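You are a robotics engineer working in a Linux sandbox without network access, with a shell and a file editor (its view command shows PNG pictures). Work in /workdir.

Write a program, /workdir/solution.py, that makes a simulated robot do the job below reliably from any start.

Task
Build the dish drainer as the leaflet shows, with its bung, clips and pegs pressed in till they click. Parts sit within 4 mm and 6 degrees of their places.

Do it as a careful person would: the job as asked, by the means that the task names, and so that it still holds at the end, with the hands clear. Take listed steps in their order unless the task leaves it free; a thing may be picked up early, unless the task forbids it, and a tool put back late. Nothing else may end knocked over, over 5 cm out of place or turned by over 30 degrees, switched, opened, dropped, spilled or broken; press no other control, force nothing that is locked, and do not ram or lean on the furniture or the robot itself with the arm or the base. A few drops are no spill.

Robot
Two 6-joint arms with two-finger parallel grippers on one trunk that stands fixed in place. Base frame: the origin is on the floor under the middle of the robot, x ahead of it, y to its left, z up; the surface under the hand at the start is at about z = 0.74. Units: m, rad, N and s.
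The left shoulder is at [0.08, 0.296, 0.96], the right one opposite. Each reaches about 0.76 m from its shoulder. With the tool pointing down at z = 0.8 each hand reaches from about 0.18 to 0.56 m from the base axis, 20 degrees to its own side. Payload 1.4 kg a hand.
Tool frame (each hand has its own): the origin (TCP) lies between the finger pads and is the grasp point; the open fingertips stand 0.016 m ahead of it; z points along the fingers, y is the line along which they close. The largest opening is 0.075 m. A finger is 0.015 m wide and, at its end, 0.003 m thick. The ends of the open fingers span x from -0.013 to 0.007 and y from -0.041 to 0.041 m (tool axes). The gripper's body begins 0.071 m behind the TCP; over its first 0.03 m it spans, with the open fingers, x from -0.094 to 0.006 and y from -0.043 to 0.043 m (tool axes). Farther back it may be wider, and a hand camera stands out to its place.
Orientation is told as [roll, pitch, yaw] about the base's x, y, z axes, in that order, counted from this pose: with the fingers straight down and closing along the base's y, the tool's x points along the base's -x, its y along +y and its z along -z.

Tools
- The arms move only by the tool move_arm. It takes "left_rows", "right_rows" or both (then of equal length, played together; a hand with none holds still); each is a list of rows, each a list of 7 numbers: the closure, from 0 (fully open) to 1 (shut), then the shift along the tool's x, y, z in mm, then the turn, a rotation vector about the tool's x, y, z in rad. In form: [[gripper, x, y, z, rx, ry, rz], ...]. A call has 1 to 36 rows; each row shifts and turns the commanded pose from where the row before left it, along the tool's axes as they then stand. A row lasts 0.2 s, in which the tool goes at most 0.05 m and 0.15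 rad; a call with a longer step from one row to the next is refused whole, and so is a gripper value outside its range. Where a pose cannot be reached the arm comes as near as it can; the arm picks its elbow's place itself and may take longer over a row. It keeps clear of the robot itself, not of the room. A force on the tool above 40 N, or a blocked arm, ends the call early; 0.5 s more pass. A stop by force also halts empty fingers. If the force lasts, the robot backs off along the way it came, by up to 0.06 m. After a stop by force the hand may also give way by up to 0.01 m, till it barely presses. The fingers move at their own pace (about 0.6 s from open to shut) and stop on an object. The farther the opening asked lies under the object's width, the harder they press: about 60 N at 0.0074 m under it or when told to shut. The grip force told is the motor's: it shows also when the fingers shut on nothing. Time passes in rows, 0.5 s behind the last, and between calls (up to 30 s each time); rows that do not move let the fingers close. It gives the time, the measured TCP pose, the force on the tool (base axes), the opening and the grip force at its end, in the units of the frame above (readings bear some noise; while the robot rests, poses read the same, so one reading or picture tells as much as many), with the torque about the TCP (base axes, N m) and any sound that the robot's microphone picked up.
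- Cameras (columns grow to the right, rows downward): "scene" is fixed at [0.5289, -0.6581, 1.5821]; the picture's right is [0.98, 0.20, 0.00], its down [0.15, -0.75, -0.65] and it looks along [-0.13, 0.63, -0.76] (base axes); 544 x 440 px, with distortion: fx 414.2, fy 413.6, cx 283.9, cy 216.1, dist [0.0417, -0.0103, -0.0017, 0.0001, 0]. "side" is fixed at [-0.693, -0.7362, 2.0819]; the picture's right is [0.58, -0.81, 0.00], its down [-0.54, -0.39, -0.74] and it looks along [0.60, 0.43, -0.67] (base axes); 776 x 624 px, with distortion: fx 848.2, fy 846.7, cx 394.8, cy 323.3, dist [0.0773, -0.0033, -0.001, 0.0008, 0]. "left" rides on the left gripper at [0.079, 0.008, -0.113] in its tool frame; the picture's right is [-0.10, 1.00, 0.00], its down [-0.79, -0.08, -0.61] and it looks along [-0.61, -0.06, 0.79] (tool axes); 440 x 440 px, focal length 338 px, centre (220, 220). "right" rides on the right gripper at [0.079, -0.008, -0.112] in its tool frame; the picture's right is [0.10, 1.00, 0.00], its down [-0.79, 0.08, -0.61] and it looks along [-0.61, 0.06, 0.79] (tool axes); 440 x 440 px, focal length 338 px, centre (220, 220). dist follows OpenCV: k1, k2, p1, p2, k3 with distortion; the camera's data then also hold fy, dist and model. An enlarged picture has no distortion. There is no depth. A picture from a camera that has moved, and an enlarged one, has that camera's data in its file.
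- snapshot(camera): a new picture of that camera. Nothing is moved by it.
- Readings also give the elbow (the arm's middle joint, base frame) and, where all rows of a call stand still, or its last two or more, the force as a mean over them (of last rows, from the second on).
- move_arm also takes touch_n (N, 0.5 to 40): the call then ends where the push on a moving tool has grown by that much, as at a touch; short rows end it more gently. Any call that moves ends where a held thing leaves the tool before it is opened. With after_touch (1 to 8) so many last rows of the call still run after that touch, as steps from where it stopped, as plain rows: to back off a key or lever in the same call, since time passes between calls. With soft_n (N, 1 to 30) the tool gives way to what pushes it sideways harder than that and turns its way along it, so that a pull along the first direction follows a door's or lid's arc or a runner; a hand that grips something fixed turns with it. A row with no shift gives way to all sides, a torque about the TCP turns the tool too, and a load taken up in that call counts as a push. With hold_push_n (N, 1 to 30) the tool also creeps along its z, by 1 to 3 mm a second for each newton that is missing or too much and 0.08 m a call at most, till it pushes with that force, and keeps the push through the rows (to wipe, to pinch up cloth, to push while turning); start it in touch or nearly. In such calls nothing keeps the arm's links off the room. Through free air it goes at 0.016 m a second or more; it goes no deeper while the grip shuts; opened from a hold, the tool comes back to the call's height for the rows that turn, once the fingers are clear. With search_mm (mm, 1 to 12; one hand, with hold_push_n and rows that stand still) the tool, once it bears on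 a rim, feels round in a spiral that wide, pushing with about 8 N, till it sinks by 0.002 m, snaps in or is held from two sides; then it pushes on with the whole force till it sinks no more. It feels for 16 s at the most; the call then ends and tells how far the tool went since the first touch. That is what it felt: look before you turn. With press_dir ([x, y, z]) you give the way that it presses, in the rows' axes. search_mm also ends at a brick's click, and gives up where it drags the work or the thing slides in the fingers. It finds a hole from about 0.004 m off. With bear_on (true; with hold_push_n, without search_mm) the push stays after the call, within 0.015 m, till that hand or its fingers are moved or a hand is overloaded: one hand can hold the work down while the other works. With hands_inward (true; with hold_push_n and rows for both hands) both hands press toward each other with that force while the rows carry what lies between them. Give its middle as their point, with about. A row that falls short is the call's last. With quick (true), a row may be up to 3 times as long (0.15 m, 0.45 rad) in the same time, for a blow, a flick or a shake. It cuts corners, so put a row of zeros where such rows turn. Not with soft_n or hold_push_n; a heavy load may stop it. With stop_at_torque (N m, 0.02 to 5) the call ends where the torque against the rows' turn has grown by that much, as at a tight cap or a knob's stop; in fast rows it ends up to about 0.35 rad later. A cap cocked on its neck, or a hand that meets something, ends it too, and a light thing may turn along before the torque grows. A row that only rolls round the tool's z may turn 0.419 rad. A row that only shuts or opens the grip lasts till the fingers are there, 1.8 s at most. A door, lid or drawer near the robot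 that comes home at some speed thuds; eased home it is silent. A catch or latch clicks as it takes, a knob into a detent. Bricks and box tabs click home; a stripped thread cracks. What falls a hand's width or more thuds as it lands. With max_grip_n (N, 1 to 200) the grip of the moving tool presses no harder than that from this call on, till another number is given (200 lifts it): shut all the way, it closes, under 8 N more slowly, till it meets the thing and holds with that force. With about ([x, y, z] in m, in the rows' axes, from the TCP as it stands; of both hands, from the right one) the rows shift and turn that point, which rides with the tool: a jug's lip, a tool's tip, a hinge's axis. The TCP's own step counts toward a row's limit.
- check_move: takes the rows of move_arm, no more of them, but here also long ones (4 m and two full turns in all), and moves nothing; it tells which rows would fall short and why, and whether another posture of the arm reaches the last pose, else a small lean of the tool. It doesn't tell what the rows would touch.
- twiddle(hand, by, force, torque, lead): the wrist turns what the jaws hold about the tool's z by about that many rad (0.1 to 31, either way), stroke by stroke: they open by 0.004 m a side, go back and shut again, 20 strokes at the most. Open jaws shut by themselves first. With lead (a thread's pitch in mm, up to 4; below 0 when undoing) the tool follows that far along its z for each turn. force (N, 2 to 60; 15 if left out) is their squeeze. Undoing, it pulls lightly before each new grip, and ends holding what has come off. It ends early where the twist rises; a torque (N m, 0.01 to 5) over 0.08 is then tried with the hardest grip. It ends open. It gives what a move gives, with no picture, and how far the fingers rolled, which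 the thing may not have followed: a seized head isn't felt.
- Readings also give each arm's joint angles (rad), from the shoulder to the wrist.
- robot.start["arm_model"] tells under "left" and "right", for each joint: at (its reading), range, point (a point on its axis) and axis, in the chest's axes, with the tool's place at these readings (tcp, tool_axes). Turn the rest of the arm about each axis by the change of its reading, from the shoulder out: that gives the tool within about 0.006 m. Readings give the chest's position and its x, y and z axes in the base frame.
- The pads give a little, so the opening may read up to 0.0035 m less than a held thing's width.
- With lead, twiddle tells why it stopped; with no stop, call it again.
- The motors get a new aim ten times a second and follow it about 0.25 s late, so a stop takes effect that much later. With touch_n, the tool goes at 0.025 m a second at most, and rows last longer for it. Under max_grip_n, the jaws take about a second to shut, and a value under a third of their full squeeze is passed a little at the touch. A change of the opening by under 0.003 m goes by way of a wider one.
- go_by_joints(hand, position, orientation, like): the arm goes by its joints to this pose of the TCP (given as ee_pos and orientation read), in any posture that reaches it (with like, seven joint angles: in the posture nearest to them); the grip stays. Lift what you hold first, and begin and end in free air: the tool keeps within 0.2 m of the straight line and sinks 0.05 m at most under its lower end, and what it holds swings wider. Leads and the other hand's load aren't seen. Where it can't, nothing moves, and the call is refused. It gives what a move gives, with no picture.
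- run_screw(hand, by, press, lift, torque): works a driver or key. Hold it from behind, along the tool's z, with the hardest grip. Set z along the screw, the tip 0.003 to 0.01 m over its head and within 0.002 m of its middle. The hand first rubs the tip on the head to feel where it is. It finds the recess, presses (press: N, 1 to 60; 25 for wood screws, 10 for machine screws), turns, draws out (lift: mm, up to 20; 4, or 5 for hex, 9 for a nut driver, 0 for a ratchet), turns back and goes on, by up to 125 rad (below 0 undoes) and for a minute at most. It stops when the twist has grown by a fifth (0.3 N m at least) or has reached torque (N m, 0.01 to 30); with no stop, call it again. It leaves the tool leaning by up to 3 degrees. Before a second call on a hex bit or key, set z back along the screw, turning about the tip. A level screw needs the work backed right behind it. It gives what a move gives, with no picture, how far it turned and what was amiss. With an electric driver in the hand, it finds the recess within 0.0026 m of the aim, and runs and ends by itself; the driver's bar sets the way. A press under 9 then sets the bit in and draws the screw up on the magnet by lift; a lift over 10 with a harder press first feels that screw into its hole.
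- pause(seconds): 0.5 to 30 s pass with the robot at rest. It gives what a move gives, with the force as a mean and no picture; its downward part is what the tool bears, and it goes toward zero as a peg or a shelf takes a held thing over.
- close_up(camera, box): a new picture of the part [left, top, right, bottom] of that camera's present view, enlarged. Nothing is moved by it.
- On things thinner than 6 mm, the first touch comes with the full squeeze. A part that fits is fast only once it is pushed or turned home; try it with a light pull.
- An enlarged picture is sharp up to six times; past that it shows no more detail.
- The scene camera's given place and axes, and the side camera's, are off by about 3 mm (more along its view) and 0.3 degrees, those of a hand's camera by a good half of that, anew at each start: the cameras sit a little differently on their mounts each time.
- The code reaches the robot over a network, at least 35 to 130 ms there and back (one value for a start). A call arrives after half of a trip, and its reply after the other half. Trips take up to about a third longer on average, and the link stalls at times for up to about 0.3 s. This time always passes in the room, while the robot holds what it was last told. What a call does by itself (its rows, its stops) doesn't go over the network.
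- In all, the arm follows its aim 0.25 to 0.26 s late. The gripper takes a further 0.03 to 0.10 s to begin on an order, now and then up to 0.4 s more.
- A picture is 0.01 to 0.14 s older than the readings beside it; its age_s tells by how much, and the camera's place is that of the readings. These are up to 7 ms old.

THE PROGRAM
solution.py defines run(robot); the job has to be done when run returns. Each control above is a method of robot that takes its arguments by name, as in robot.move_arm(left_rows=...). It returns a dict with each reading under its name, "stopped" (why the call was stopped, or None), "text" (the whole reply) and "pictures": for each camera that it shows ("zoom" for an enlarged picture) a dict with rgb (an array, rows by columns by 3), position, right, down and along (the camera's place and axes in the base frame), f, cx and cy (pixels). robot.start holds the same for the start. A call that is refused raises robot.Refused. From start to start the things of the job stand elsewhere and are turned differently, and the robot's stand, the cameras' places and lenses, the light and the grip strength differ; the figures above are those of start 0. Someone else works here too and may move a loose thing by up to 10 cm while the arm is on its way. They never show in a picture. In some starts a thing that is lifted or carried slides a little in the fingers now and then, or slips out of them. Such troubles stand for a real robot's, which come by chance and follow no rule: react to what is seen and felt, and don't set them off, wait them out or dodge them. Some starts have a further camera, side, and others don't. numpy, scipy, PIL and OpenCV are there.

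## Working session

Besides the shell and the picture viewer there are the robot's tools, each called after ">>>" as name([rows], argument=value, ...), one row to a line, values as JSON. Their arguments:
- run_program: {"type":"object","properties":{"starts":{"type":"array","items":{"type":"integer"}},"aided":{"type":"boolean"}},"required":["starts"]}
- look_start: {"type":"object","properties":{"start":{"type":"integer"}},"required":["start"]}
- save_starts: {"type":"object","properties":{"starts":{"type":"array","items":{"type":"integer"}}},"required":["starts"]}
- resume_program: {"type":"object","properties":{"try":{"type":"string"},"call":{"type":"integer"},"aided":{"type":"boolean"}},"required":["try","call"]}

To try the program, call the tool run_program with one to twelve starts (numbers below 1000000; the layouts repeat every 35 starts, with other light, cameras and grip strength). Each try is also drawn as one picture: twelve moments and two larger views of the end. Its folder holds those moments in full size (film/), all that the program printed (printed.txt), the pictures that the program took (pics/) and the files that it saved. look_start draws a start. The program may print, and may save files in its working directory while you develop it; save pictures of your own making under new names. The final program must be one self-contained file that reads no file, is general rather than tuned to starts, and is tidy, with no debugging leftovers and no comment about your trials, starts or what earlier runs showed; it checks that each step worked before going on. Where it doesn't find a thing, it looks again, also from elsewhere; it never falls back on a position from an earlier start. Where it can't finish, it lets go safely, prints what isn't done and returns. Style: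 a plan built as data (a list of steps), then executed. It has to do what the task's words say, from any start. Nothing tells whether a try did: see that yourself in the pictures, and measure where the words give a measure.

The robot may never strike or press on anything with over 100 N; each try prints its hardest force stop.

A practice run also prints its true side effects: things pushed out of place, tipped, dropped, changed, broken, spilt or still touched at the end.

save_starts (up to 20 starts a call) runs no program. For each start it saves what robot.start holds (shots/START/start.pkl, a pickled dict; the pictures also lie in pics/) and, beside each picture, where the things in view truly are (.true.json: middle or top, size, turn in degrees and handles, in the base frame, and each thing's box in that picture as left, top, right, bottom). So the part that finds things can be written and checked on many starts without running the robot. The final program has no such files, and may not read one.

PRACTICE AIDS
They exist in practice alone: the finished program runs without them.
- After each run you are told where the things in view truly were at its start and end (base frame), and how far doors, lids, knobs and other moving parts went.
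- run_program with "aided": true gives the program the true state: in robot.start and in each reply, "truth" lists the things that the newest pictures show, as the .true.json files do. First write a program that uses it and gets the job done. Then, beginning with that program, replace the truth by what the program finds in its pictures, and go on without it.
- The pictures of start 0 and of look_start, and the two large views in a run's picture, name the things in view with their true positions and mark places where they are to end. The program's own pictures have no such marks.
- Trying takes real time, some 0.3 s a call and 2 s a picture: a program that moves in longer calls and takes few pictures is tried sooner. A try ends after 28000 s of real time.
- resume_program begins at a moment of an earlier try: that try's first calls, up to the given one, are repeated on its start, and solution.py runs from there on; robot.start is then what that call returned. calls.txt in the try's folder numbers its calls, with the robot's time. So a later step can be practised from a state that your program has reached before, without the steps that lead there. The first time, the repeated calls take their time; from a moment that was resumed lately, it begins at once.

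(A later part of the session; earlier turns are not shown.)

```bash
cd /workdir; cat src/f_arm.py src/g_cell.py
```

```text
# ---------------------------------------------------------------- cameras and arms

class Trouble(Exception):
    """A step has not gone as planned."""


class Link:
    """Calls the robot, and keeps track of what its microphone tells about the last catch."""

    def __init__(self, robot):
        self.robot, self.start, self.clicked = robot, robot.start, False

    def __call__(self, control, **arguments):
        try:
            reply = getattr(self.robot, control)(**arguments)
        except self.robot.Refused as refusal:
            raise Trouble("%s was refused: %s" % (control, refusal)) from None
        for sound in re.findall("snap|click|pop", reply["text"].partition("heard:")[2]):
            self.clicked = sound != "pop"
        return reply


class Camera(Frame):
    FINEST = 3.5 / MM  # pixels to the metre; the shapes are not known any finer

    def __init__(self, robot, name, belief, hand=None, tool=np.eye(4)):
        self.robot, self.name, self.lens = robot, name, View.of(robot.start["pictures"][name])
        doubt = spread(np.array([2, 2, 3]), 0.2) if hand else spread(np.array([3, 3, 5]), 0.3)
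        super().__init__(belief, hand, inverse(tool) @ self.lens.place, doubt)

    def shoot(self, points):
        """A picture enlarged to hold these points, or None if they are out of sight."""
        lens, own = self.lens, apply(inverse(self.place), points)
        own = own[own[:, 2] > 0.02]
        if not len(own):
            return None
        spots = lens.project(own)
        low, high = np.maximum(spots.min(0) - 6, 0), np.minimum(spots.max(0) + 6, lens.size)
        if (high - low).min() < 8:
            return None
        share = min(1, max(*((high - low) / lens.size), 1 / 6, lens.f / np.median(own[:, 2]) / self.FINEST))
        if share > 0.9:
            picture = self.robot("snapshot", camera=self.name)["pictures"][self.name]
        else:
            corner = np.clip((low + high - share * lens.size) / 2, 0, (1 - share) * lens.size)
            part = np.r_[corner, corner + share * lens.size].astype(int).tolist()
            picture = self.robot("close_up", camera=self.name, box=part)["pictures"]["zoom"]
        view = View.of(picture)
        view.place = self.place
        return view


class Arm:
    """Moves one arm. Postures are motor angles; the aim runs ahead of them by the joints' friction."""

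    OPEN = 0.075
    TRAIL = np.array([0.25, 0.45, 0.3, 0.3, 0.17, 0.27]) * DEG
    RUN_UP = 1.0 * DEG
    GIVE = 1 / np.array([80, 80, 80, 10, 10, 10])  # rad per N m

    def __init__(self, robot, name, belief):
        self.robot, self.name, self.side = robot, name, 1 if name == "left" else -1
        self.kinematics = kinematics = Kinematics(robot.start["arm_model"][name], pose(robot.start["chest position"]))
        self.reply, self.closure, self.held, self.grip, self.adrift = robot.start, 0.0, None, None, False
        self.aim, self.dropped = self.reading, False
        self.goal = kinematics.solve(self.aim)
        self.way, self.trail, self.bias = np.zeros(6), self.TRAIL.copy(), np.zeros(6)
        self.hand = Hand(belief, kinematics, self.goal)
        self.camera = Camera(robot, name, belief, self.hand, self.aim)
        shoulder, elbow, knuckle, wrist = kinematics.skeleton(kinematics.zero) / MM
        bump = elbow + 50 * unit(np.cross(knuckle - elbow, kinematics.axes[2]))
        motor = wrist + 75 * kinematics.axes[4] * np.sign(kinematics.axes[4] @ (wrist - shoulder))
        self.limbs = [(link, Shape([bar(*ends, "robot") for ends in bars], 15)) for link, bars in (
            (1, [(shoulder, elbow, 45)]), (2, [(elbow, knuckle, 42), (bump, knuckle, 45)]),
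            (3, [(knuckle, wrist, 45), (wrist, motor, 38)]))]

    @property
    def reading(self):
        turn = Rotation.from_euler("xyz", self.reply[self.name + "_orientation"]).as_matrix()
        return pose(self.reply[self.name + "_ee_pos"], turn @ FINGERS_DOWN)

    @property
    def gap(self):
        return self.reply[self.name + "_finger_gap"]

    @property
    def empty(self):
        """Whether the fingers have shut on less than the part that they are believed to hold."""
        return self.gap < min(self.grip.width - 4.5 * MM, 3 * MM) or self.dropped

    @property
    def force(self):
        return np.array(self.reply.get(self.name + "_mean force", self.reply[self.name + "_force"]))

    @staticmethod
    def gripper(tool, gap):
        return [(FINGERS[side], tool @ pose(Y * side * gap / 2)) for side in (-1, 1)] + [(PALM, tool), (HAND_CAMERA, tool)]

    def body(self, q, gap):
        """Shapes and true poses at one posture or several: fingers, palm, camera, upper arm, forearm, wrist."""
        links = [self.hand.stand @ link for link in self.kinematics.links(self.hand.true_joints(q))]
        return self.gripper(links[-1] @ self.kinematics.tool, gap) + [(shape, links[i]) for i, shape in self.limbs]

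    def play(self, aims, kept, **options):
        """Send the arm through these aims. Gives False if it was stopped on the way."""
        for first in range(0, len(aims), 36):
            part = [self.aim, *aims[first:first + 36]]
            rows = [[self.closure, *(d[:3] / MM), *d[3:]] for d in map(difference, part, part[1:])]
            self.reply = self.robot("move_arm", **{self.name + "_rows": np.round(rows, 7).tolist()}, **options)
            self.hand.moved(self.kinematics.solve(self.reading), kept)
            self.aim = part[-1]
            self.dropped |= "left the" in str(self.reply["stopped"])
            if self.reply["stopped"] or "short" in self.reply["text"]:
                fine = np.array([blend(a, b, s) for a, b in zip(part, part[1:]) for s in np.linspace(0, 1, 20)])
                self.aim = fine[(distance(fine, self.reading) + 0.02 * angle(fine, self.reading)).argmin()]
                self.goal, self.adrift = self.hand.q, True
                return False
        return True

    def anchor(self):
        """After a stop the robot's aim is known only roughly: set it anew, where the hand is."""
        if self.adrift:
            position, orientation, joints = (self.reply[self.name + key] for key in ("_ee_pos", "_orientation", "_joint angles"))
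            self.aim = self.reading
            self.reply = self.robot("go_by_joints", hand=self.name, position=position, orientation=orientation, like=joints)
            self.hand.moved(self.kinematics.solve(self.reading), 0.8)
            self.goal, self.way, self.adrift = self.hand.q, np.zeros(6), False

    def follow(self, postures, pace=0.035, kept=0.4, learn=0.2, **options):
        """Go through these postures, `pace` metres a row at most, gently at both ends."""
        corners = [self.goal, *postures]
        fine = np.vstack([np.linspace(a, b, int(abs(b - a).max() / (0.1 * DEG)) + 2) for a, b in zip(corners, corners[1:])])
        ways = [self.way]
        for step in np.diff(fine, axis=0):
            ways.append(np.clip(ways[-1] + step / (0.15 * DEG), -1, 1))
        aims = self.kinematics.forward(fine + np.array(ways) * self.trail + self.bias)
        aims[0] = self.aim
        effort = np.r_[0, np.cumsum(np.maximum(distance(aims[1:], aims[:-1]), angle(aims[1:], aims[:-1]) * 0.3))]
        ends = np.cumsum([int(abs(b - a).max() / (0.1 * DEG)) + 2 for a, b in zip(corners, corners[1:])]) - 1
        bends = [effort[i] for i, a, b, c in zip(ends, corners, corners[1:], corners[2:]) if unit(b - a) @ unit(c - b) < 0.8]
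        marks = []
        for begin, end in zip([0, *bends], [*bends, effort[-1]]):
            mark = begin
            while mark < end or not marks:
                mark = min(end, mark + min(pace, 6 * MM + mark - begin, 1.5 * MM + (end - mark) / 2))
                marks.append(mark)
        self.way, self.goal = ways[-1], fine[-1]
        arrived = self.play(aims[np.r_[np.searchsorted(effort, marks[:-1]), -1].astype(int)], kept, **options)
        if arrived and learn:
            short = np.clip(self.goal - self.hand.q, -DEG, DEG)
            self.trail = np.clip(self.trail + 0.12 * short * self.way, 0, DEG)
            self.bias += learn * short
        return arrived

    def straight(self, start, end):
        """The postures along a straight way between two true poses, as far as the arm reaches."""
        count = int(max(distance(start, end) / (6 * MM), angle(start, end) / (2 * DEG))) + 2
        postures, room = self.hand.joints_for(np.array([blend(start, end, s) for s in np.linspace(0, 1, count)]))
        return postures[np.minimum.accumulate(room) > 0.015]

    def shift(self, step, **options):
        """Go straight on by a step in the base's axes, as far as the arm reaches."""
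        start = self.hand.pose_at(self.goal)
        postures = self.straight(start, shifted(start, step))
        return len(postures) < 2 or self.follow(postures[1:] + self.goal - postures[0], **options)

    def glide(self, place, **options):
        postures = self.straight(self.hand.pose_at(self.goal), place)
        return len(postures) < 2 or self.follow(postures[1:], **options)

    def settle(self, place, along):
        """Come to a true pose with every joint already moving as it will for going on `along` a direction."""
        postures = self.straight(place, shifted(place, -along * 7 * MM))
        if not len(postures):
            raise Trouble("out of reach")
        way = np.where(postures[0] - postures[-1] < -0.02 * DEG, -1, 1)
        run_up = postures[0] - way * np.maximum(abs(postures[0] - postures[-1]), self.RUN_UP * np.array([0.6, 1, 1, 1, 0.6, 1]))
        return self.follow([run_up, postures[0]], kept=0.8, learn=0.35)

    def push(self, force, place=None, rows=3):
        """Aim beyond the goal, or a new one, by as much as makes the soft joints press with a force (base axes)."""
        if place is not None:
            goal = self.hand.joints_for(place)[0]
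            self.way, self.goal = np.clip(self.way + (goal - self.goal) / (0.15 * DEG), -1, 1), goal
        torque = self.kinematics.jacobian(self.goal)[:3].T @ (force @ self.hand.pose_at(self.goal)[:3, :3])
        ends = np.array([self.kinematics.solve(self.aim), self.goal + self.way * self.trail + self.bias + torque * self.GIVE])
        tools = self.kinematics.forward(ends)
        rows = max(rows, int(max(distance(*tools) / 0.02, angle(*tools) / 0.08)) + 1)
        return self.play(self.kinematics.forward(np.linspace(*ends, rows + 1)[1:]), 0.9)

    def set_gap(self, gap, **options):
        self.closure = float(np.clip(1 - gap / self.OPEN, 0, 1))
        self.play([self.aim] * 3, 0.98, **options)

# ---------------------------------------------------------------- the workplace as seen so far

class Thing(Frame):
    def __init__(self, belief, kind):
        super().__init__(belief)
        self.kind, self.shape, self.known, self.fitted = kind, kind.shape, False, False

    def looseness(self, shift_mm, turn_deg):
        """The covariance for a shift and a turn about its middle, or along the pads that hold it."""
        pivot, covariance = pose(self.shape.middle), spread(shift_mm, turn_deg)
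        if isinstance(self.parent, Hand):
            pivot, covariance = inverse(self.local) @ PAD, covariance * [1, 0.002, 1, 0.002, 1, 0.002]
        free = np.diag(1 - np.r_[0, 0, 0, np.zeros(3) if self.kind.axis is None else self.kind.axis]) @ carry_twist(pivot)
        return free @ covariance @ free.T

    @property
    def corners(self):
        return apply(self.place, self.shape.frame)

    @property
    def middle(self):
        return apply(self.place, self.shape.middle[None])[0]


class Cell:
    """The robot, its cameras and the things before it."""

    GOOD_FIT, SURE_FIT = 0.42, 0.6

    def __init__(self, robot):
        self.robot = robot = Link(robot)
        self.belief, self.random = Belief(), np.random.default_rng(0)
        self.table = Frame(self.belief, None, level(0, 0, TABLE_Z), spread(np.array([0, 0, 1]), 0))
        self.arms = [Arm(robot, name, self.belief) for name in HANDS]
        self.cameras = [Camera(robot, name, self.belief) for name in ("scene", "side") if name in robot.start["pictures"]]
        self.stock = {name: [Thing(self.belief, kind) for _ in range(kind.count)] for name, kind in KINDS.items()}
        self.tray, self.holder, self.cradle = (self.stock[name][0] for name in ("tray", "holder", "cradle"))
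        self.extent = self.table_extent()
        self.room = [(TRUNK, np.eye(4)), (WALL, level(0, self.extent[1, 1]))]

    def table_extent(self):
        """The table's corners, near right and far left. A wall with a window sill runs along its left edge."""
        middle, half, step = np.array([0.55, 0.05]), np.array([0.5, 0.8]), 5 * MM
        green = sum(Search(c.lens, colour_maps(c.lens)["table"], middle, half, TABLE_Z, step).flat > 0.6 for c in self.cameras) > 0
        ends = [np.flatnonzero(green.sum(axis) > 20) for axis in (0, 1)]
        if min(map(len, ends)) < 80:
            return np.array([middle - 0.8 * half, middle + 0.7 * half])
        return middle - half + np.array([cells[[0, -1]] for cells in ends]).T * step

    @property
    def things(self):
        return [thing for group in self.stock.values() for thing in group if thing.known]

    def sway(self, lean_deg):
        """The rack has been touched: its sides may have rocked in their slots, and its rods slid."""
        for thing in self.things:
            if thing.fitted and thing.kind.name == "side":
                thing.loosen(spread(np.array([0.1, 0.2, 0]), np.array([lean_deg, 0, 0])))
            elif thing.fitted and thing.kind.name == "rod":
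                thing.loosen(spread(np.array([0.1, lean_deg, 0]), 0))

    def other(self, arm):
        return self.arms[arm is self.arms[0]]

    def robot_scene(self, camera):
        return self.room[:1] + [piece for arm in self.arms for i, piece in enumerate(arm.body(arm.hand.q, arm.gap))
                                if arm.camera is not camera or i < 3]

    def backdrop(self, camera, without):
        """All that is known but one thing, in a camera's axes."""
        scene = [(t.shape, t.place) for t in self.things if t is not without] + [(TABLE, self.table.place)]
        back = inverse(camera.place)
        return [(shape, back @ place) for shape, place in scene + self.robot_scene(camera)]

    def fit(self, camera, view, thing, covariance=None, tries=1):
        """The best fit of a thing's edges in a picture, near where it is expected."""
        relative, doubt = self.belief.doubt(thing, camera)
        covariance = doubt if covariance is None else covariance
        view.place, others = camera.place, self.backdrop(camera, thing)
        best = Fit(view, [(thing.shape, relative)] + others, covariance)
        for _ in range(tries - 1):
            if best.score > self.SURE_FIT:
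                break
            start = nudged(relative, self.random.multivariate_normal(np.zeros(6), covariance))
            best = max(best, Fit(view, [(thing.shape, start)] + others, covariance / 2), key=lambda fit: fit.score)
        return best

    def measure(self, camera, view, thing, tries=1):
        """Learn from a picture where a thing is. Gives whether it was seen there."""
        fit = self.fit(camera, view, thing, tries=tries)
        if fit.count and fit.score < self.GOOD_FIT + 0.1 and thing.kind.grips and thing.known and not thing.fitted:
            relative, doubt = self.belief.doubt(thing, camera)
            slack = doubt + thing.looseness(4, 4)
            wide = self.fit(camera, view, thing, slack, 3)
            if wide.score > max(fit.score + 0.14, self.GOOD_FIT + 0.08):
                off = np.linalg.solve(slack @ wide.information + np.eye(6), slack @ wide.information @ difference(relative, wide.place))
                thing.loosen(thing.looseness(1.5 + np.linalg.norm(off[:3]) / MM / 2, 1 + np.linalg.norm(off[3:]) / DEG / 2))
                fit = wide
        seen = fit.score > self.GOOD_FIT and fit.surprise < 5
        if seen:
            trust = np.clip((fit.score - 0.35) / 0.3, 0, 1) ** 2
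            self.belief.learn(thing, camera, fit.place, fit.information * trust, fit.gradient * trust)
        return seen

    def look(self, camera, things, points=None, tries=1):
        """Take a picture of some points, or of the last thing, and measure each thing in it. Gives those seen."""
        points = things[-1].corners if points is None else points
        doubt = np.sqrt(np.trace(self.belief.doubt(things[-1], camera)[1][:3, :3]))
        view = camera.shoot(np.vstack([points + step * (2 * doubt + 5 * MM) for step in (X, Y, -X, -Y)]))
        return [thing for thing in things if view and self.measure(camera, view, thing, tries)]

    def refind(self, camera, thing, shift_mm, turn_deg):
        """Seek a thing that may have slid and turned by about this much."""
        slack = thing.looseness(shift_mm, turn_deg)
        view = camera.shoot(np.vstack([thing.corners + step * 2 * shift_mm * MM for step in (X, Y, Z, -X, -Y, -Z)]))
        fit = view and self.fit(camera, view, thing, self.belief.doubt(thing, camera)[1] + slack, 14)
        if not fit or fit.score < self.GOOD_FIT + 0.08:
            return False
        thing.loosen(slack * 4)
        self.belief.learn(thing, camera, fit.place, fit.information, fit.gradient)
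        return True

    def measure_fingers(self, arm):
        """Learn where the hand's camera sits from where the fingers show in its picture."""
        shape = Shape([Solid(solid.corners / MM + Y * side * arm.gap / MM / 2, "robot")
                       for side in (-1, 1) for solid in FINGERS[side].solids[:2]])
        view = arm.camera.shoot(apply(arm.hand.place, shape.frame))
        relative, covariance = self.belief.doubt(arm.hand, arm.camera)
        fit = Fit(view, [(shape, relative)] + self.backdrop(arm.camera, None), covariance)
        if fit.score > 0.55:
            self.belief.learn(arm.hand, arm.camera, fit.place, fit.information, fit.gradient)

    # ---- finding things anew

    def suits(self, camera, view, colour):
        """For each pixel, from 1 where it has a colour to -1 where not; 0 where something known explains it."""
        alike = {"steel": ("steel", "black", "plastic"), "black": ("steel", "black"), "wood": ("wood", "brown")}.get(colour, [colour])
        scene = [(t.shape, t.place) for t in self.things if t.kind.colour in alike] + self.robot_scene(camera)
        back = inverse(camera.place)
        scene = [(shape, back @ place) for shape, place in scene if apply(back @ place, shape.frame)[:, 2].max() > 0]
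        hidden = cv2.dilate(silhouette(scene, view.project, view.size), np.ones((5, 5)))
        return (2 * colour_maps(view)[colour] - 1) * (1 - hidden) * (view.image.sum(2) > 0)

    def guesses(self, camera, view, kind, zone):
        """Where in a zone of the table a picture seems to show a kind of thing, likeliest first."""
        shape, floor = kind.shape, self.table.place[2, 3]
        sizes = np.sort(shape.high - shape.low)
        step, pitch = np.clip(sizes[1] / 12, 1.5 * MM, 5 * MM), max(0.06, sizes[1] * 0.7)
        period = 360 if kind.axis is Y else 360 / len(kind.twins)
        yaws = np.arange(0, period / (1 + (kind.axis is Y)), np.clip(sizes[1] / sizes[2] * 60, 4, 8)) * DEG
        view.place, base = camera.place, floor + kind.standing
        search = Search(view, self.suits(camera, view, kind.colour), zone.mean(0), np.ptp(zone, axis=0) / 2, base + shape.middle[2], step)
        places = [level(x, y, base, yaw) for x, y in search.spots(pitch, sizes[1] * min(sizes[2], pitch) * 0.3) for yaw in yaws]
        kept = []
        for score, place in sorted(search.best(shape, places, pitch * 0.6, 4 * step), key=lambda found: -found[0]):
            on_table = ((place[:2, 3] > self.extent[0] - 0.01) & (place[:2, 3] < self.extent[1] + 0.01)).all()
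            if score > 0.3 and on_table and all(distance(place, other) > 0.03 or angle(place @ kind.twins, other).min() > 0.4 for _, other in kept):
                kept.append((score, place))
        return kept

    def likeness(self, camera, view, kind, relative):
        """How well the colours inside and round a silhouette bear out a thing at this pose, up to 1."""
        scene = [(kind.shape, relative)]

        def mean(colour, mask):
            return (self.suits(camera, view, colour) * mask).sum() / max(mask.sum(), 1)

        inside = silhouette(scene, view.project, view.size)
        around = cv2.dilate(inside, np.ones((2 * int(6 * MM * view.f / relative[2, 3]) + 3,) * 2)) - inside
        colours = {solid.material for solid in kind.shape.solids} - {"hole"}
        within = min(mean(colour, silhouette(scene, view.project, view.size, colour)) for colour in colours)
        return 0.6 * within - 0.4 * mean(kind.colour, around)

    def confirm(self, camera, thing, place):
        """Check a guess in an enlarged picture, and take it on if it holds."""
        spots = apply(place, thing.shape.skin[::5])
        uneven = any((t.shape.distance(apply(inverse(t.place), spots), 0.02) < 4 * MM).any() for t in self.things)
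        rise, lean = (5, 4) if uneven and thing.kind.grips else (0.3, 0.2)
        upright = carry_twist(pose(turn=place[:3, :3].T))
        doubt = upright @ spread(np.array([40, 40, rise]), np.array([lean, lean, 20])) @ upright.T
        thing.reset(self.table, inverse(self.table.place) @ shifted(place, Z * (rise - 0.3) * MM), doubt)
        view = camera.shoot(np.vstack([thing.corners + step * 0.015 for step in (X, Y, -X, -Y)]))
        near = np.linalg.inv(np.linalg.inv(self.belief.doubt(thing, camera)[1] + spread(0.01, 0.01)) + np.linalg.inv(spread(5, 5)))
        fit = view and self.fit(camera, view, thing, near, tries=4)
        if fit and fit.score > self.GOOD_FIT and fit.score + self.likeness(camera, view, thing.kind, fit.place) > 1.05:
            self.belief.learn(thing, camera, fit.place, fit.information, fit.gradient)
            thing.known = True
        return thing.known

    def missing(self, kind):
        return [thing for thing in self.stock[kind.name] if not thing.known]

    def find(self, camera, kinds, zone):
        """Look for the missing things of some kinds in one picture of a zone."""
        corners = np.array([(x, y, self.table.place[2, 3] + z) for x in zone[:, 0] for y in zone[:, 1] for z in (0, 0.08)])
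        view = camera.shoot(corners) if any(map(self.missing, kinds)) else None
        for kind in kinds if view else ():
            for _, place in self.guesses(camera, view, kind, zone)[:len(self.missing(kind)) + 3] if self.missing(kind) else ():
                if self.missing(kind) and not any(t.known and distance(t.place, place) < 0.012 for t in self.stock[kind.name]):
                    self.confirm(camera, self.missing(kind)[0], place)
```

```bash
cd /workdir; cat src/h_space.py src/i_survey.py src/j_grasp.py src/k_plan.py src/k_rmoves.py
```

```text
# ---------------------------------------------------------------- keeping clear

class Space:
    """What one arm has to keep clear of."""

    SPARE = np.array([0, 0, 4, 4, 0, 5, 5]) * MM  # beyond the fingers' clearance, for each piece of Arm.body
    TRANSIT = 22 * MM
    ALOFT = 0.115

    def __init__(self, cell, arm, ignoring=(), also=()):
        self.arm, self.floor = arm, cell.table.place[2, 3]
        other = cell.other(arm)
        scene = [(t.shape, t.place) for t in cell.things if t not in ignoring and t is not arm.held] + [*cell.room, *also]
        scene += other.body(other.hand.q, other.gap) if other not in ignoring else []
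        self.points = np.vstack([apply(place, shape.skin) for shape, place in scene])

    def gaps(self, shape, places, within, tips=0.0):
        """How near a shape comes to anything, at each of its poses."""
        corners = apply(places, shape.corners)
        lows, highs = corners.min(1), corners.max(1)
        out = np.minimum(within, (lows[:, 2] - self.floor + tips) * (1 + 2 * (tips > 0)))
        near = self.points[((self.points > lows.min(0) - within) & (self.points < highs.max(0) + within)).all(1)]
        for i, place in enumerate(places if len(near) else ()):
            mine = near[((near > lows[i] - within) & (near < highs[i] + within)).all(1)]
            if len(mine):
                out[i] = min(out[i], shape.distance((mine - place[:3, 3]) @ place[:3, :3], within).min())
        return out

    def clearance(self, postures, gap, within, load=None, least=-1.0, tips=0.0):
        """The same for the whole arm and a load (shape, pose in the tool's axes); gives up once under `least`."""
        body = self.arm.body(postures, gap)
        pieces = [(shape, places, spare) for (shape, places), spare in zip(body, self.SPARE)]
        del pieces[4]
        if load:
            pieces.insert(0, (load[0], body[2][1] @ load[1], 0))
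        out = np.full(len(postures), within)
        for shape, places, spare in pieces:
            out = np.minimum(out, self.gaps(shape, places, within + spare, tips * (shape in FINGERS.values())) - spare)
            if (out < least).any():
                break
        return out

    def upward(self, q, gap, load):
        """Postures from this one straight up, till the hand and its load are above whatever may lie about."""
        tool = self.arm.hand.pose_at(q)
        lowest = min(tool[2, 3] - 0.016, *(apply(tool @ load[1], load[0].corners)[:, 2] if load else [9]))
        postures = self.arm.straight(tool, shifted(tool, Z * max(0, self.floor + self.ALOFT - lowest)))[::3]
        if len(postures) < 2:
            return [q]
        postures = postures + q - postures[0]
        clear = self.clearance(postures, gap, self.TRANSIT, load)
        return list(postures[np.minimum.accumulate(clear >= clear[0] - MM)])

    def route(self, goal, gap, load=None):
        """Postures that lead the arm from where it is to a goal: up, across and down."""
        up, down = self.upward(self.arm.goal, gap, load), self.upward(goal, gap, load)[::-1]
        return up[1:] + self.across(up[-1], down[0], gap, load) + down[1:]

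    def across(self, start, goal, gap, load):
        """Postures from one to another, rising as far as needed."""
        kinematics = self.arm.kinematics
        ends = self.clearance(np.array([start, goal]), gap, self.TRANSIT, load)

        def raised(q, share):
            return q + share * np.array([0, 0.1 - q[1], 1.7 - q[2], 1.25 - q[3], np.pi / 2 - q[4], 0])

        def worst(way):
            legs = []
            for a, b in zip(way, way[1:]):
                tools = kinematics.forward(np.array([a, b]))
                count = (distance(*tools) + 0.12 * angle(*tools) + 0.1 * abs(b - a).max()) / (15 * MM)
                legs.append(np.linspace(a, b, int(count) + 2)[1:])
            postures = np.vstack(legs)
            tools = kinematics.forward(postures)
            need = np.full(len(tools), self.TRANSIT - MM)
            for end, clear in zip(kinematics.forward(np.array([start, goal])), ends):
                need = np.minimum(need, clear - 2 * MM + 0.15 * distance(tools, end))
            return (self.clearance(postures, gap, self.TRANSIT, load, need - 12 * MM) - need).min()

        shares = sorted(itertools.product((0, 0.2, 0.45, 0.7, 1), repeat=2), key=lambda s: sum(s) + max(s))
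        tried = []
        for a, b in shares:
            way = [start, raised(start, a), raised(goal, b), goal]
            tried.append((worst(way), way[1:]))
            if tried[-1][0] >= 0:
                break
        margin, way = max(tried, key=lambda t: t[0])
        if margin < -10 * MM:
            raise Trouble("no free way for the %s arm" % self.arm.name)
        return way

# ---------------------------------------------------------------- getting to know the workplace

def travel(cell, arm, goal):
    load = arm.held and (arm.held.shape, arm.held.local)
    if not arm.follow(Space(cell, arm).route(goal, arm.gap, load)):
        raise Trouble("the %s arm was stopped on its way" % arm.name)


def park(cell, arm, work=()):
    """Fold an arm back, away from some points, to where it hides least of the table from the scene camera."""
    lens = cell.cameras[0].lens
    spots = np.array([(x, y, TABLE_Z) for x in np.arange(0.2, 0.65, 0.04) for y in np.arange(-0.4, 0.55, 0.04)])
    pixels, back = lens.project(apply(inverse(lens.place), spots)), inverse(lens.place)
    postures = np.array([[arm.side * swivel * DEG, -0.55, 1.95, 1.35, np.pi / 2, 0] for swivel in (5, 30, 55, 80)])
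    free = Space(cell, arm).clearance(postures, arm.OPEN, 0.04)
    costs = [(lens.cast([(shape, back @ place) for shape, place in arm.body(q, arm.OPEN)], pixels)[0] >= 0).sum()
             + 4 * abs(q[0]) + 1e5 * (0.04 - clear) - 5 * np.allclose(q, arm.goal)
             + sum(500 * max(0, 0.36 - np.linalg.norm((arm.hand.pose_at(q)[:3, 3] - point)[:2])) for point in work)
             for q, clear in zip(postures, free)]
    goal = postures[np.argmin(costs)]
    if abs(goal - arm.goal).max() > 0.01:
        travel(cell, arm, goal)


def viewpoint(cell, arm, target, unlike=(), lowest=0.9):
    """A posture from which the hand's camera sees a point past the fingers, as unlike some others as may be."""
    count, mount = 600, arm.camera.local
    turn = Rotation.from_euler("zyx", cell.random.uniform(-1, 1, (count, 3)) * [2, 0.7, 0.7]).as_matrix() @ FINGERS_DOWN
    sight = mount[:3, 3] + (mount[:3, :3] @ unit(Z - 0.3 * Y)) * cell.random.uniform(0.24, 0.36, (count, 1))
    places = pose(target - (turn @ sight[..., None])[..., 0], turn)
    postures, room = arm.hand.joints_for(places)
    postures = postures[(room > 0.12) & (places[:, 2, 3] > lowest) & (places[:, 0, 3] > 0.28 - 0.1 * (target[0] < 0.35))]
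    novelty = np.minimum.reduce([np.linalg.norm(postures - q, axis=1) for q in unlike] + [np.full(len(postures), 1.3)])
    space = Space(cell, arm)
    for q in postures[np.argsort(0.25 * np.linalg.norm(postures - arm.goal, axis=1) - novelty)][:60]:
        if space.clearance(q[None], arm.gap, 0.05)[0] > 0.045:
            return q
    return None


def calibrate(cell, arm):
    """Look at the tray and its neighbours from several postures, to learn where the hand truly is."""
    used, successes = [], 0
    near = min((cell.holder, cell.cradle), key=lambda thing: np.linalg.norm(thing.middle - arm.kinematics.base))
    while successes < 5:
        if len(used) > 10:
            raise Trouble("the %s hand's camera does not make out the tray" % arm.name)
        thing = near if successes == 3 and len(used) < 6 and near.known else cell.tray
        q = viewpoint(cell, arm, thing.middle + Y * arm.side * 0.05 * (thing is cell.tray), used, 0.93 if successes < 2 else 0.87)
        used.append(arm.goal if q is None else q)
        if q is not None:
            travel(cell, arm, q)
            successes += len(cell.look(arm.camera, [thing], tries=8))
            if successes in (1, 4):
                cell.measure_fingers(arm)
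                arm.set_gap(0.03)


def stocked(cell):
    """Where the holder and the cradle keep their parts: kind, fixture and pose on it."""
    return [*(("side", cell.holder, at_mm(0, y, BOARD)) for y in HOLDER_SLOTS),
            *(("peg", cell.holder, at_mm(x, HOLDER_PEG_Y, BOARD + 3)) for x in HOLDER_PEGS),
            ("divider", cell.holder, at_mm(*HOLDER_DIVIDER, BOARD)),
            *(("rod", cell.cradle, at_mm(x, 0, CRADLE_ROD_Z)) for x in range(-120, 121, 40))]


def check_stock(cell, camera):
    """See which of the fixtures' places hold their part."""
    for fixture in (cell.holder, cell.cradle):
        view = camera.shoot(np.vstack([fixture.corners + Z * rise for rise in (0, 0.08)])) if fixture.known else None
        if not view or not cell.measure(camera, view, fixture):
            continue
        for name, owner, local in stocked(cell):
            kind = KINDS[name]
            taken = any(t.known and distance(t.place, fixture.place @ local) < 0.025 for t in cell.stock[name])
            if owner is fixture and cell.missing(kind) and not taken:
                thing = cell.missing(kind)[0]
                thing.reset(fixture, local, spread(np.array([0.8, 6 if name == "rod" else 0.8, 0.5]), np.array([1, 1, 0.5])))
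                thing.known = cell.measure(camera, view, thing)


def zones(cell, middle, size):
    return np.clip(middle[:2] + np.array([[-1], [1]]) * size / 2, cell.extent[0] - 0.04, cell.extent[1] + 0.04)


def search_all(cell, names, spots, size):
    """Look for what is missing with the fixed cameras, then from close by with the hands' cameras."""
    kinds = [KINDS[name] for name in names]
    for camera in cell.cameras:
        for spot in spots:
            cell.find(camera, kinds, zones(cell, spot, size))
    for spot in spots:
        for step in ((-0.1, 0, 0), (0.1, 0, 0)):
            if not any(map(cell.missing, kinds)):
                return
            target = spot + step
            arm = min(cell.arms, key=lambda a: np.linalg.norm(target - a.kinematics.base))
            park(cell, cell.other(arm))
            q = viewpoint(cell, arm, target)
            if q is not None:
                travel(cell, arm, q)
                cell.find(arm.camera, kinds, zones(cell, target, np.minimum(size, 0.6)))


def whole_table(cell):
    return [cell.tray.middle + (x, y, 0) for x, y in ((-0.12, 0), (0, -0.36), (-0.02, 0.36))], np.array([0.66, 0.52])


def find_fixtures(cell):
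    search_all(cell, ("tray", "leaflet", "holder", "cradle"), [np.array([0.5, 0.05, TABLE_Z])], np.array([0.8, 1.4]))
    if not cell.tray.known:
        raise Trouble("the tray is nowhere to be seen")


def survey(cell):
    """Find the tray and the parts, and learn how the cameras and arms truly stand."""
    for arm in cell.arms:
        park(cell, arm)
    find_fixtures(cell)
    for camera in cell.cameras:
        cell.look(camera, [cell.tray])
        check_stock(cell, camera)
    for arm in cell.arms:
        calibrate(cell, arm)
        park(cell, arm)
    search_all(cell, ("pot", "bung", "handle clip", "long clip", "rod"), *whole_table(cell))
    say('missing',[tag(t) for g in cell.stock.values() for t in g if not t.known]); checkpoint(cell,'survey')


def take_stock(cell, part):
    """Find anew what has been lost from sight."""
    if not cell.tray.known:
        find_fixtures(cell)
    if cell.missing(KINDS[part]):
        for camera in cell.cameras:
            check_stock(cell, camera)
        for thing in cell.missing(KINDS[part]):
            search_all(cell, [part], [np.r_[thing.middle[:2], TABLE_Z]] * (thing.parent is not None), np.array([0.42, 0.42]))
        search_all(cell, [part], *whole_table(cell))
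    say('missing',[tag(t) for g in cell.stock.values() for t in g if not t.known])

# ---------------------------------------------------------------- choosing how to take hold

@dataclass
class Hold:
    arm: Arm
    grip: Grip
    twin: np.ndarray
    aloft: bool
    opening: float = 0.0
    cost: float = 0.0

    def tool(self, place, back=0.0):
        """The tool's pose for a thing at this pose, or some way back along the open fingers' way in."""
        tool = place @ self.twin @ self.grip.place
        return shifted(tool, -back * self.way(tool)) if back else tool

    def way(self, tool):
        return tool[:3, 2] if self.aloft else unit(-Z + tool[:3, 1] * tool[2, 1])


class Access:
    """The ways in which one arm can hold a kind of thing at one pose, and come and go."""

    HOVER = 45 * MM

    def __init__(self, space, kind, place, grips=None, aloft=False, seat=False):
        self.slanted = [nudged(shifted(place, Z * kind.sunk), twist) for _, twist in kind.slants()] * (seat and kind.straddles)
        self.space, self.kind, self.place, self.grips, self.aloft = space, kind, place, grips or kind.grips, aloft
        self.tools = place @ kind.twins @ np.array([grip.place for grip in self.grips])[:, None]
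        self.rise, tools = 0.0 if aloft else max(kind.sunk + 20 * MM, self.HOVER), self.tools.reshape(-1, 4, 4)
        usable = (tools[:, 2, 2] < -0.2) & (abs(tools[:, 2, 1]) < 0.85)
        room = np.zeros(len(tools))
        if usable.any():
            room[usable] = np.minimum(*(space.arm.hand.joints_for(shifted(tools[usable], Z * z))[1] for z in (-5 * MM, self.rise)))
        costs = 1.5 * (1 + tools[:, 2, 2]) + 3 * tools[:, 2, 1] ** 2 + (0.2 / np.maximum(room, 0.01)) ** 2
        sight = unit((inverse(tools @ space.arm.camera.local) @ place @ np.r_[Z * kind.sunk, 1])[:, :3])
        costs += (np.maximum(np.arccos(sight[:, 2]) - 25 * DEG, 0) / (11 * DEG)) ** 2 * (not aloft)
        self.costs = np.where(room > 0.07, costs, np.inf).reshape(len(self.grips), -1)
        self.bounds, self.holds = self.costs.min(1), {}

    def hold(self, g):
        """The cheapest hold with one of the grips that keeps clear of everything, or None."""
        if g not in self.holds:
            best = None
            for t in np.argsort(self.costs[g])[:14]:
                if self.costs[g, t] + 0.3 < (best.cost if best else np.inf):
                    best = min(filter(None, (self.check(g, t), best)), key=lambda hold: hold.cost, default=None)
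            self.holds[g], self.bounds[g] = best, best.cost if best else np.inf
        return self.holds[g]

    def check(self, g, t, space=None, least=2 * MM):
        hold, space = Hold(self.space.arm, self.grips[g], self.kind.twins[t], self.aloft), space or self.space
        tools = [hold.tool(self.place, back) for back in (0, 12 * MM, 28 * MM, self.HOVER)]
        postures, room = hold.arm.hand.joints_for(np.array(tools + [shifted(tools[0], Z * self.rise)]))
        found, shut = [], 1.0
        if self.slanted:
            tilted, spare = hold.arm.hand.joints_for(hold.tool(np.array(self.slanted)))
            room, shut = np.r_[room, spare + 0.02], space.clearance(tilted, hold.grip.width, 10 * MM).min()
        for spare in (10 * MM, 5.5 * MM) if room.min() > 0.05 else ():
            opening = hold.grip.width + 2 * spare
            clear = space.clearance(postures, opening, least + 10 * MM, least=least, tips=1.5 * MM).min()
            clear = min(clear, shut) - least + 2 * MM
            if clear > 2 * MM:
                found.append(replace(hold, opening=opening, cost=self.costs[g, t] + (3 * MM / clear) ** 2 + (2.5 * MM / spare) ** 2))
            if clear > 7 * MM or clear < -6 * MM:
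                break
        return min(found, key=lambda hold: hold.cost, default=None)


def cheapest(*accesses, under=np.inf):
    """One grip that suits all these accesses: its cost and the hold for each, or None."""
    own, best = np.array([grip.cost for grip in accesses[0].grips]), None
    for g in np.argsort(own + sum(access.bounds for access in accesses)):
        holds = [access.hold(g) for access in accesses if own[g] + sum(a.bounds[g] for a in accesses) + 0.3 < under]
        if len(holds) == len(accesses) and all(holds) and own[g] + sum(hold.cost for hold in holds) < under:
            under = own[g] + sum(hold.cost for hold in holds)
            best = (under, *holds)
    return best

# ---------------------------------------------------------------- the plan

@dataclass(eq=False)
class Step:
    part: str
    seat: np.ndarray  # where the part belongs, in the axes of what carries it
    hosts: tuple = ()  # the steps whose parts carry it; without any, the tray does
    clicks: bool = False
    thing: Thing = None
    stand: Frame = None  # the table or a fixture, for a part that is only set down

    @property
    def on_table(self):
        return self.stand is not None and not isinstance(self.stand, Thing)

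    @property
    def depth(self):
        return 0.0 if self.on_table else KINDS[self.part].sunk

    def carriers(self, cell):
        return [self.stand] if self.stand else [step.thing for step in self.hosts] or [cell.tray]

    def plumb(self, cell):
        """The seat's pose with each part under it exactly in its own seat."""
        return (self.hosts[0].plumb(cell) if self.hosts else self.carriers(cell)[0].place) @ self.seat

    def place(self, cell):
        places = [thing.place @ self.seat for thing in self.carriers(cell)]
        if len(places) == 1:
            return places[0]
        along = unit(places[1][:3, 3] - places[0][:3, 3])
        across = unit(np.cross(along, Z))
        return pose((places[0][:3, 3] + places[1][:3, 3]) / 2, np.c_[across, along, np.cross(across, along)])


def leaflet():
    """The steps in the order that the leaflet shows."""
    sides = tuple(Step("side", at_mm(0, y, FLOOR)) for y in (-SLOT_Y, SLOT_Y))
    pot = Step("pot", at_mm(0, POCKET_Y, FLOOR))
    return [
        Step("bung", at_mm(DRAIN_X, 0, FLOOR), clicks=True),
        *sides[::-1],
        *(Step("rod", at_mm(x, 0, LOW_BED + 5), sides) for x in LOW_NOTCHES),
        *(Step("long clip", at_mm(np.mean(LOW_NOTCHES), 0, LOW_TOP - CLIP_LEG), (side,), clicks=True) for side in sides),
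        *(Step("rod", at_mm(x, 0, HIGH_BED + 5), sides) for x in HIGH_NOTCHES),
        *(Step("handle clip", at_mm(np.mean(HIGH_NOTCHES), 0, HIGH_TOP - CLIP_LEG), (side,), clicks=True) for side in sides),
        *(Step("peg", at_mm(x, SOCKET_Y, SOCKET_TOP - PEG_SHANK), clicks=True) for x in SOCKET_XS),
        pot,
        Step("divider", at_mm(0, 0, 3), (pot,)),
    ]

# ---------------------------------------------------------------- choosing the next move for a step

@dataclass
class Move:
    cost: float
    thing: Thing
    take: Hold
    goal: Step
    meeting: tuple = ()  # where the part changes hands on the way: its pose, the giver's hold and the taker's


def free_patches(cell, thing):
    """Steps that would stand a part on the table within reach of both hands, the best first."""
    kind, table = thing.kind, cell.table.place
    spots = [level(x, y, kind.standing, yaw) for x in np.arange(cell.extent[0, 0] + 0.06, 0.56, 0.035)
             for y in np.arange(-0.32, 0.4, 0.035) for yaw in np.arange(0, 360 / len(kind.twins), 45) * DEG]
    places = table @ np.array(spots)
    gaps = Space(cell, cell.arms[0], [thing, *cell.arms]).gaps(kind.shape, places, 0.05, tips=1.0)
    on_table = apply(places, kind.shape.frame)[..., 0].min(1) > cell.extent[0, 0] + 0.03
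    far = np.max([np.linalg.norm(places[:, :3, 3] - arm.kinematics.base, axis=1) for arm in cell.arms], 0)
    order = np.argsort(np.maximum(far, 0.47) - 4 * gaps)
    return [Step(kind.name, spots[i], stand=cell.table) for i in order if gaps[i] > 0.015 and on_table[i]]


class Planner:
    """Finds the easiest way to get one of a step's parts to its seat: with one hand, or else with both in turn."""

    EASY = 4.5

    def __init__(self, cell, step, later):
        self.cell, self.step, self.later, self.kind = cell, step, later, KINDS[step.part]
        self.spaces = {arm: Space(cell, arm, [cell.other(arm)]) for arm in cell.arms}
        self.seat = {arm: Access(self.spaces[arm], self.kind, step.place(cell), seat=True) for arm in cell.arms}
        loose = [thing for thing in cell.stock[step.part] if thing.known and not thing.fitted]
        astray = [thing for thing in loose if (abs(apply(inverse(cell.tray.place), thing.middle[None])[0]) < TRAY.high)[:2].all()]
        self.sources = [(thing, arm, Access(self.spaces[arm], self.kind, thing.place)) for thing in astray or loose for arm in cell.arms]
        self.sources.sort(key=lambda source: source[2].bounds.min())
        self.best = None

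    @property
    def bound(self):
        return self.best.cost if self.best else 40.0

    def move(self):
        for thing, arm, here in self.sources:
            found = cheapest(here, self.seat[arm], under=self.bound)
            if found:
                self.best = Move(found[0], thing, found[1], self.step)
        for way, effort in ((self.set_down, 2.5), (self.hand_over, 4.0)):
            for thing, arm, here in self.sources:
                ends = [cheapest(access) for access in (here, self.seat[self.cell.other(arm)])] if self.bound > self.EASY else [None]
                if all(ends) and effort + ends[0][0] + ends[1][0] + 1 < self.bound:
                    way(thing, arm, here, effort)
        return self.best

    def set_down(self, thing, arm, here, effort):
        other = self.cell.other(arm)
        spare_seats = [replace(step) for step in self.later if step.part == self.step.part and not step.clicks]
        for stop in free_patches(self.cell, thing)[:10] if self.kind.stands else spare_seats:
            first = cheapest(here, Access(self.spaces[arm], self.kind, stop.place(self.cell)), under=self.bound - effort - 1.5)
            second = first and cheapest(Access(self.spaces[other], self.kind, stop.place(self.cell)), self.seat[other],
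                                        under=self.bound - effort - first[0])
            if second:
                self.best = Move(effort + first[0] + second[0], thing, first[1], stop)

    def hand_over(self, thing, arm, here, effort):
        other, kind, grips = self.cell.other(arm), self.kind, self.kind.grips
        there, own = self.seat[other], np.array([grip.cost for grip in grips])
        for access in (here, there):
            for g in np.flatnonzero(np.isfinite(access.bounds)):
                access.hold(g)
        stations = [level(x, y, 0.95, yaw) for x in (0.3, 0.38) for y in (-0.06, 0.06) for yaw in np.arange(0, 360, 30) * DEG]
        meetings = [[Access(self.spaces[a], kind, place, aloft=True) for a in (arm, other)] for place in stations]
        costs = np.array([(own + here.bounds + give.bounds / 2)[:, None] + own + there.bounds + take.bounds / 2 for give, take in meetings])
        crowded, tried = {}, 0
        for index in np.argsort(costs, axis=None):
            m, g, h = np.unravel_index(index, costs.shape)
            if effort + costs[m, g, h] + 0.5 > self.bound or tried > 150:
                break
            give, take = meetings[m]
            s, t = give.costs[g].argmin(), take.costs[h].argmin()
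            if (g, s, h, t) not in crowded:
                crowded[g, s, h, t] = grippers_meet(kind.twins[s] @ grips[g].place, kind.twins[t] @ grips[h].place, grips[g].width, grips[h].width)
            if crowded[g, s, h, t]:
                continue
            tried += 1
            bodies = [a.body(a.hand.joints_for(tool)[0], grips[i].width) for a, tool, i in ((arm, give.tools[g, s], g), (other, take.tools[h, t], h))]
            holds = [access.check(i, j, Space(self.cell, a, self.cell.arms, body), 7 * MM)
                     for access, i, j, a, body in ((give, g, s, arm, bodies[1]), (take, h, t, other, bodies[0]))]
            cost = all(holds) and effort + own[g] + own[h] + here.bounds[g] + there.bounds[h] + (holds[0].cost + holds[1].cost) / 2
            if cost and cost < self.bound:
                self.best = Move(cost, thing, here.hold(g), self.step, (stations[m], *holds))


def grippers_meet(first, second, *widths):
    """Whether two grippers at these poses would be too close to each other."""
    points = np.vstack([apply(place, shape.skin[::6]) for shape, place in Arm.gripper(second, widths[1])])
    return any(shape.distance(apply(inverse(place), points), 0.01).min() < 8 * MM for shape, place in Arm.gripper(first, widths[0]))
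```

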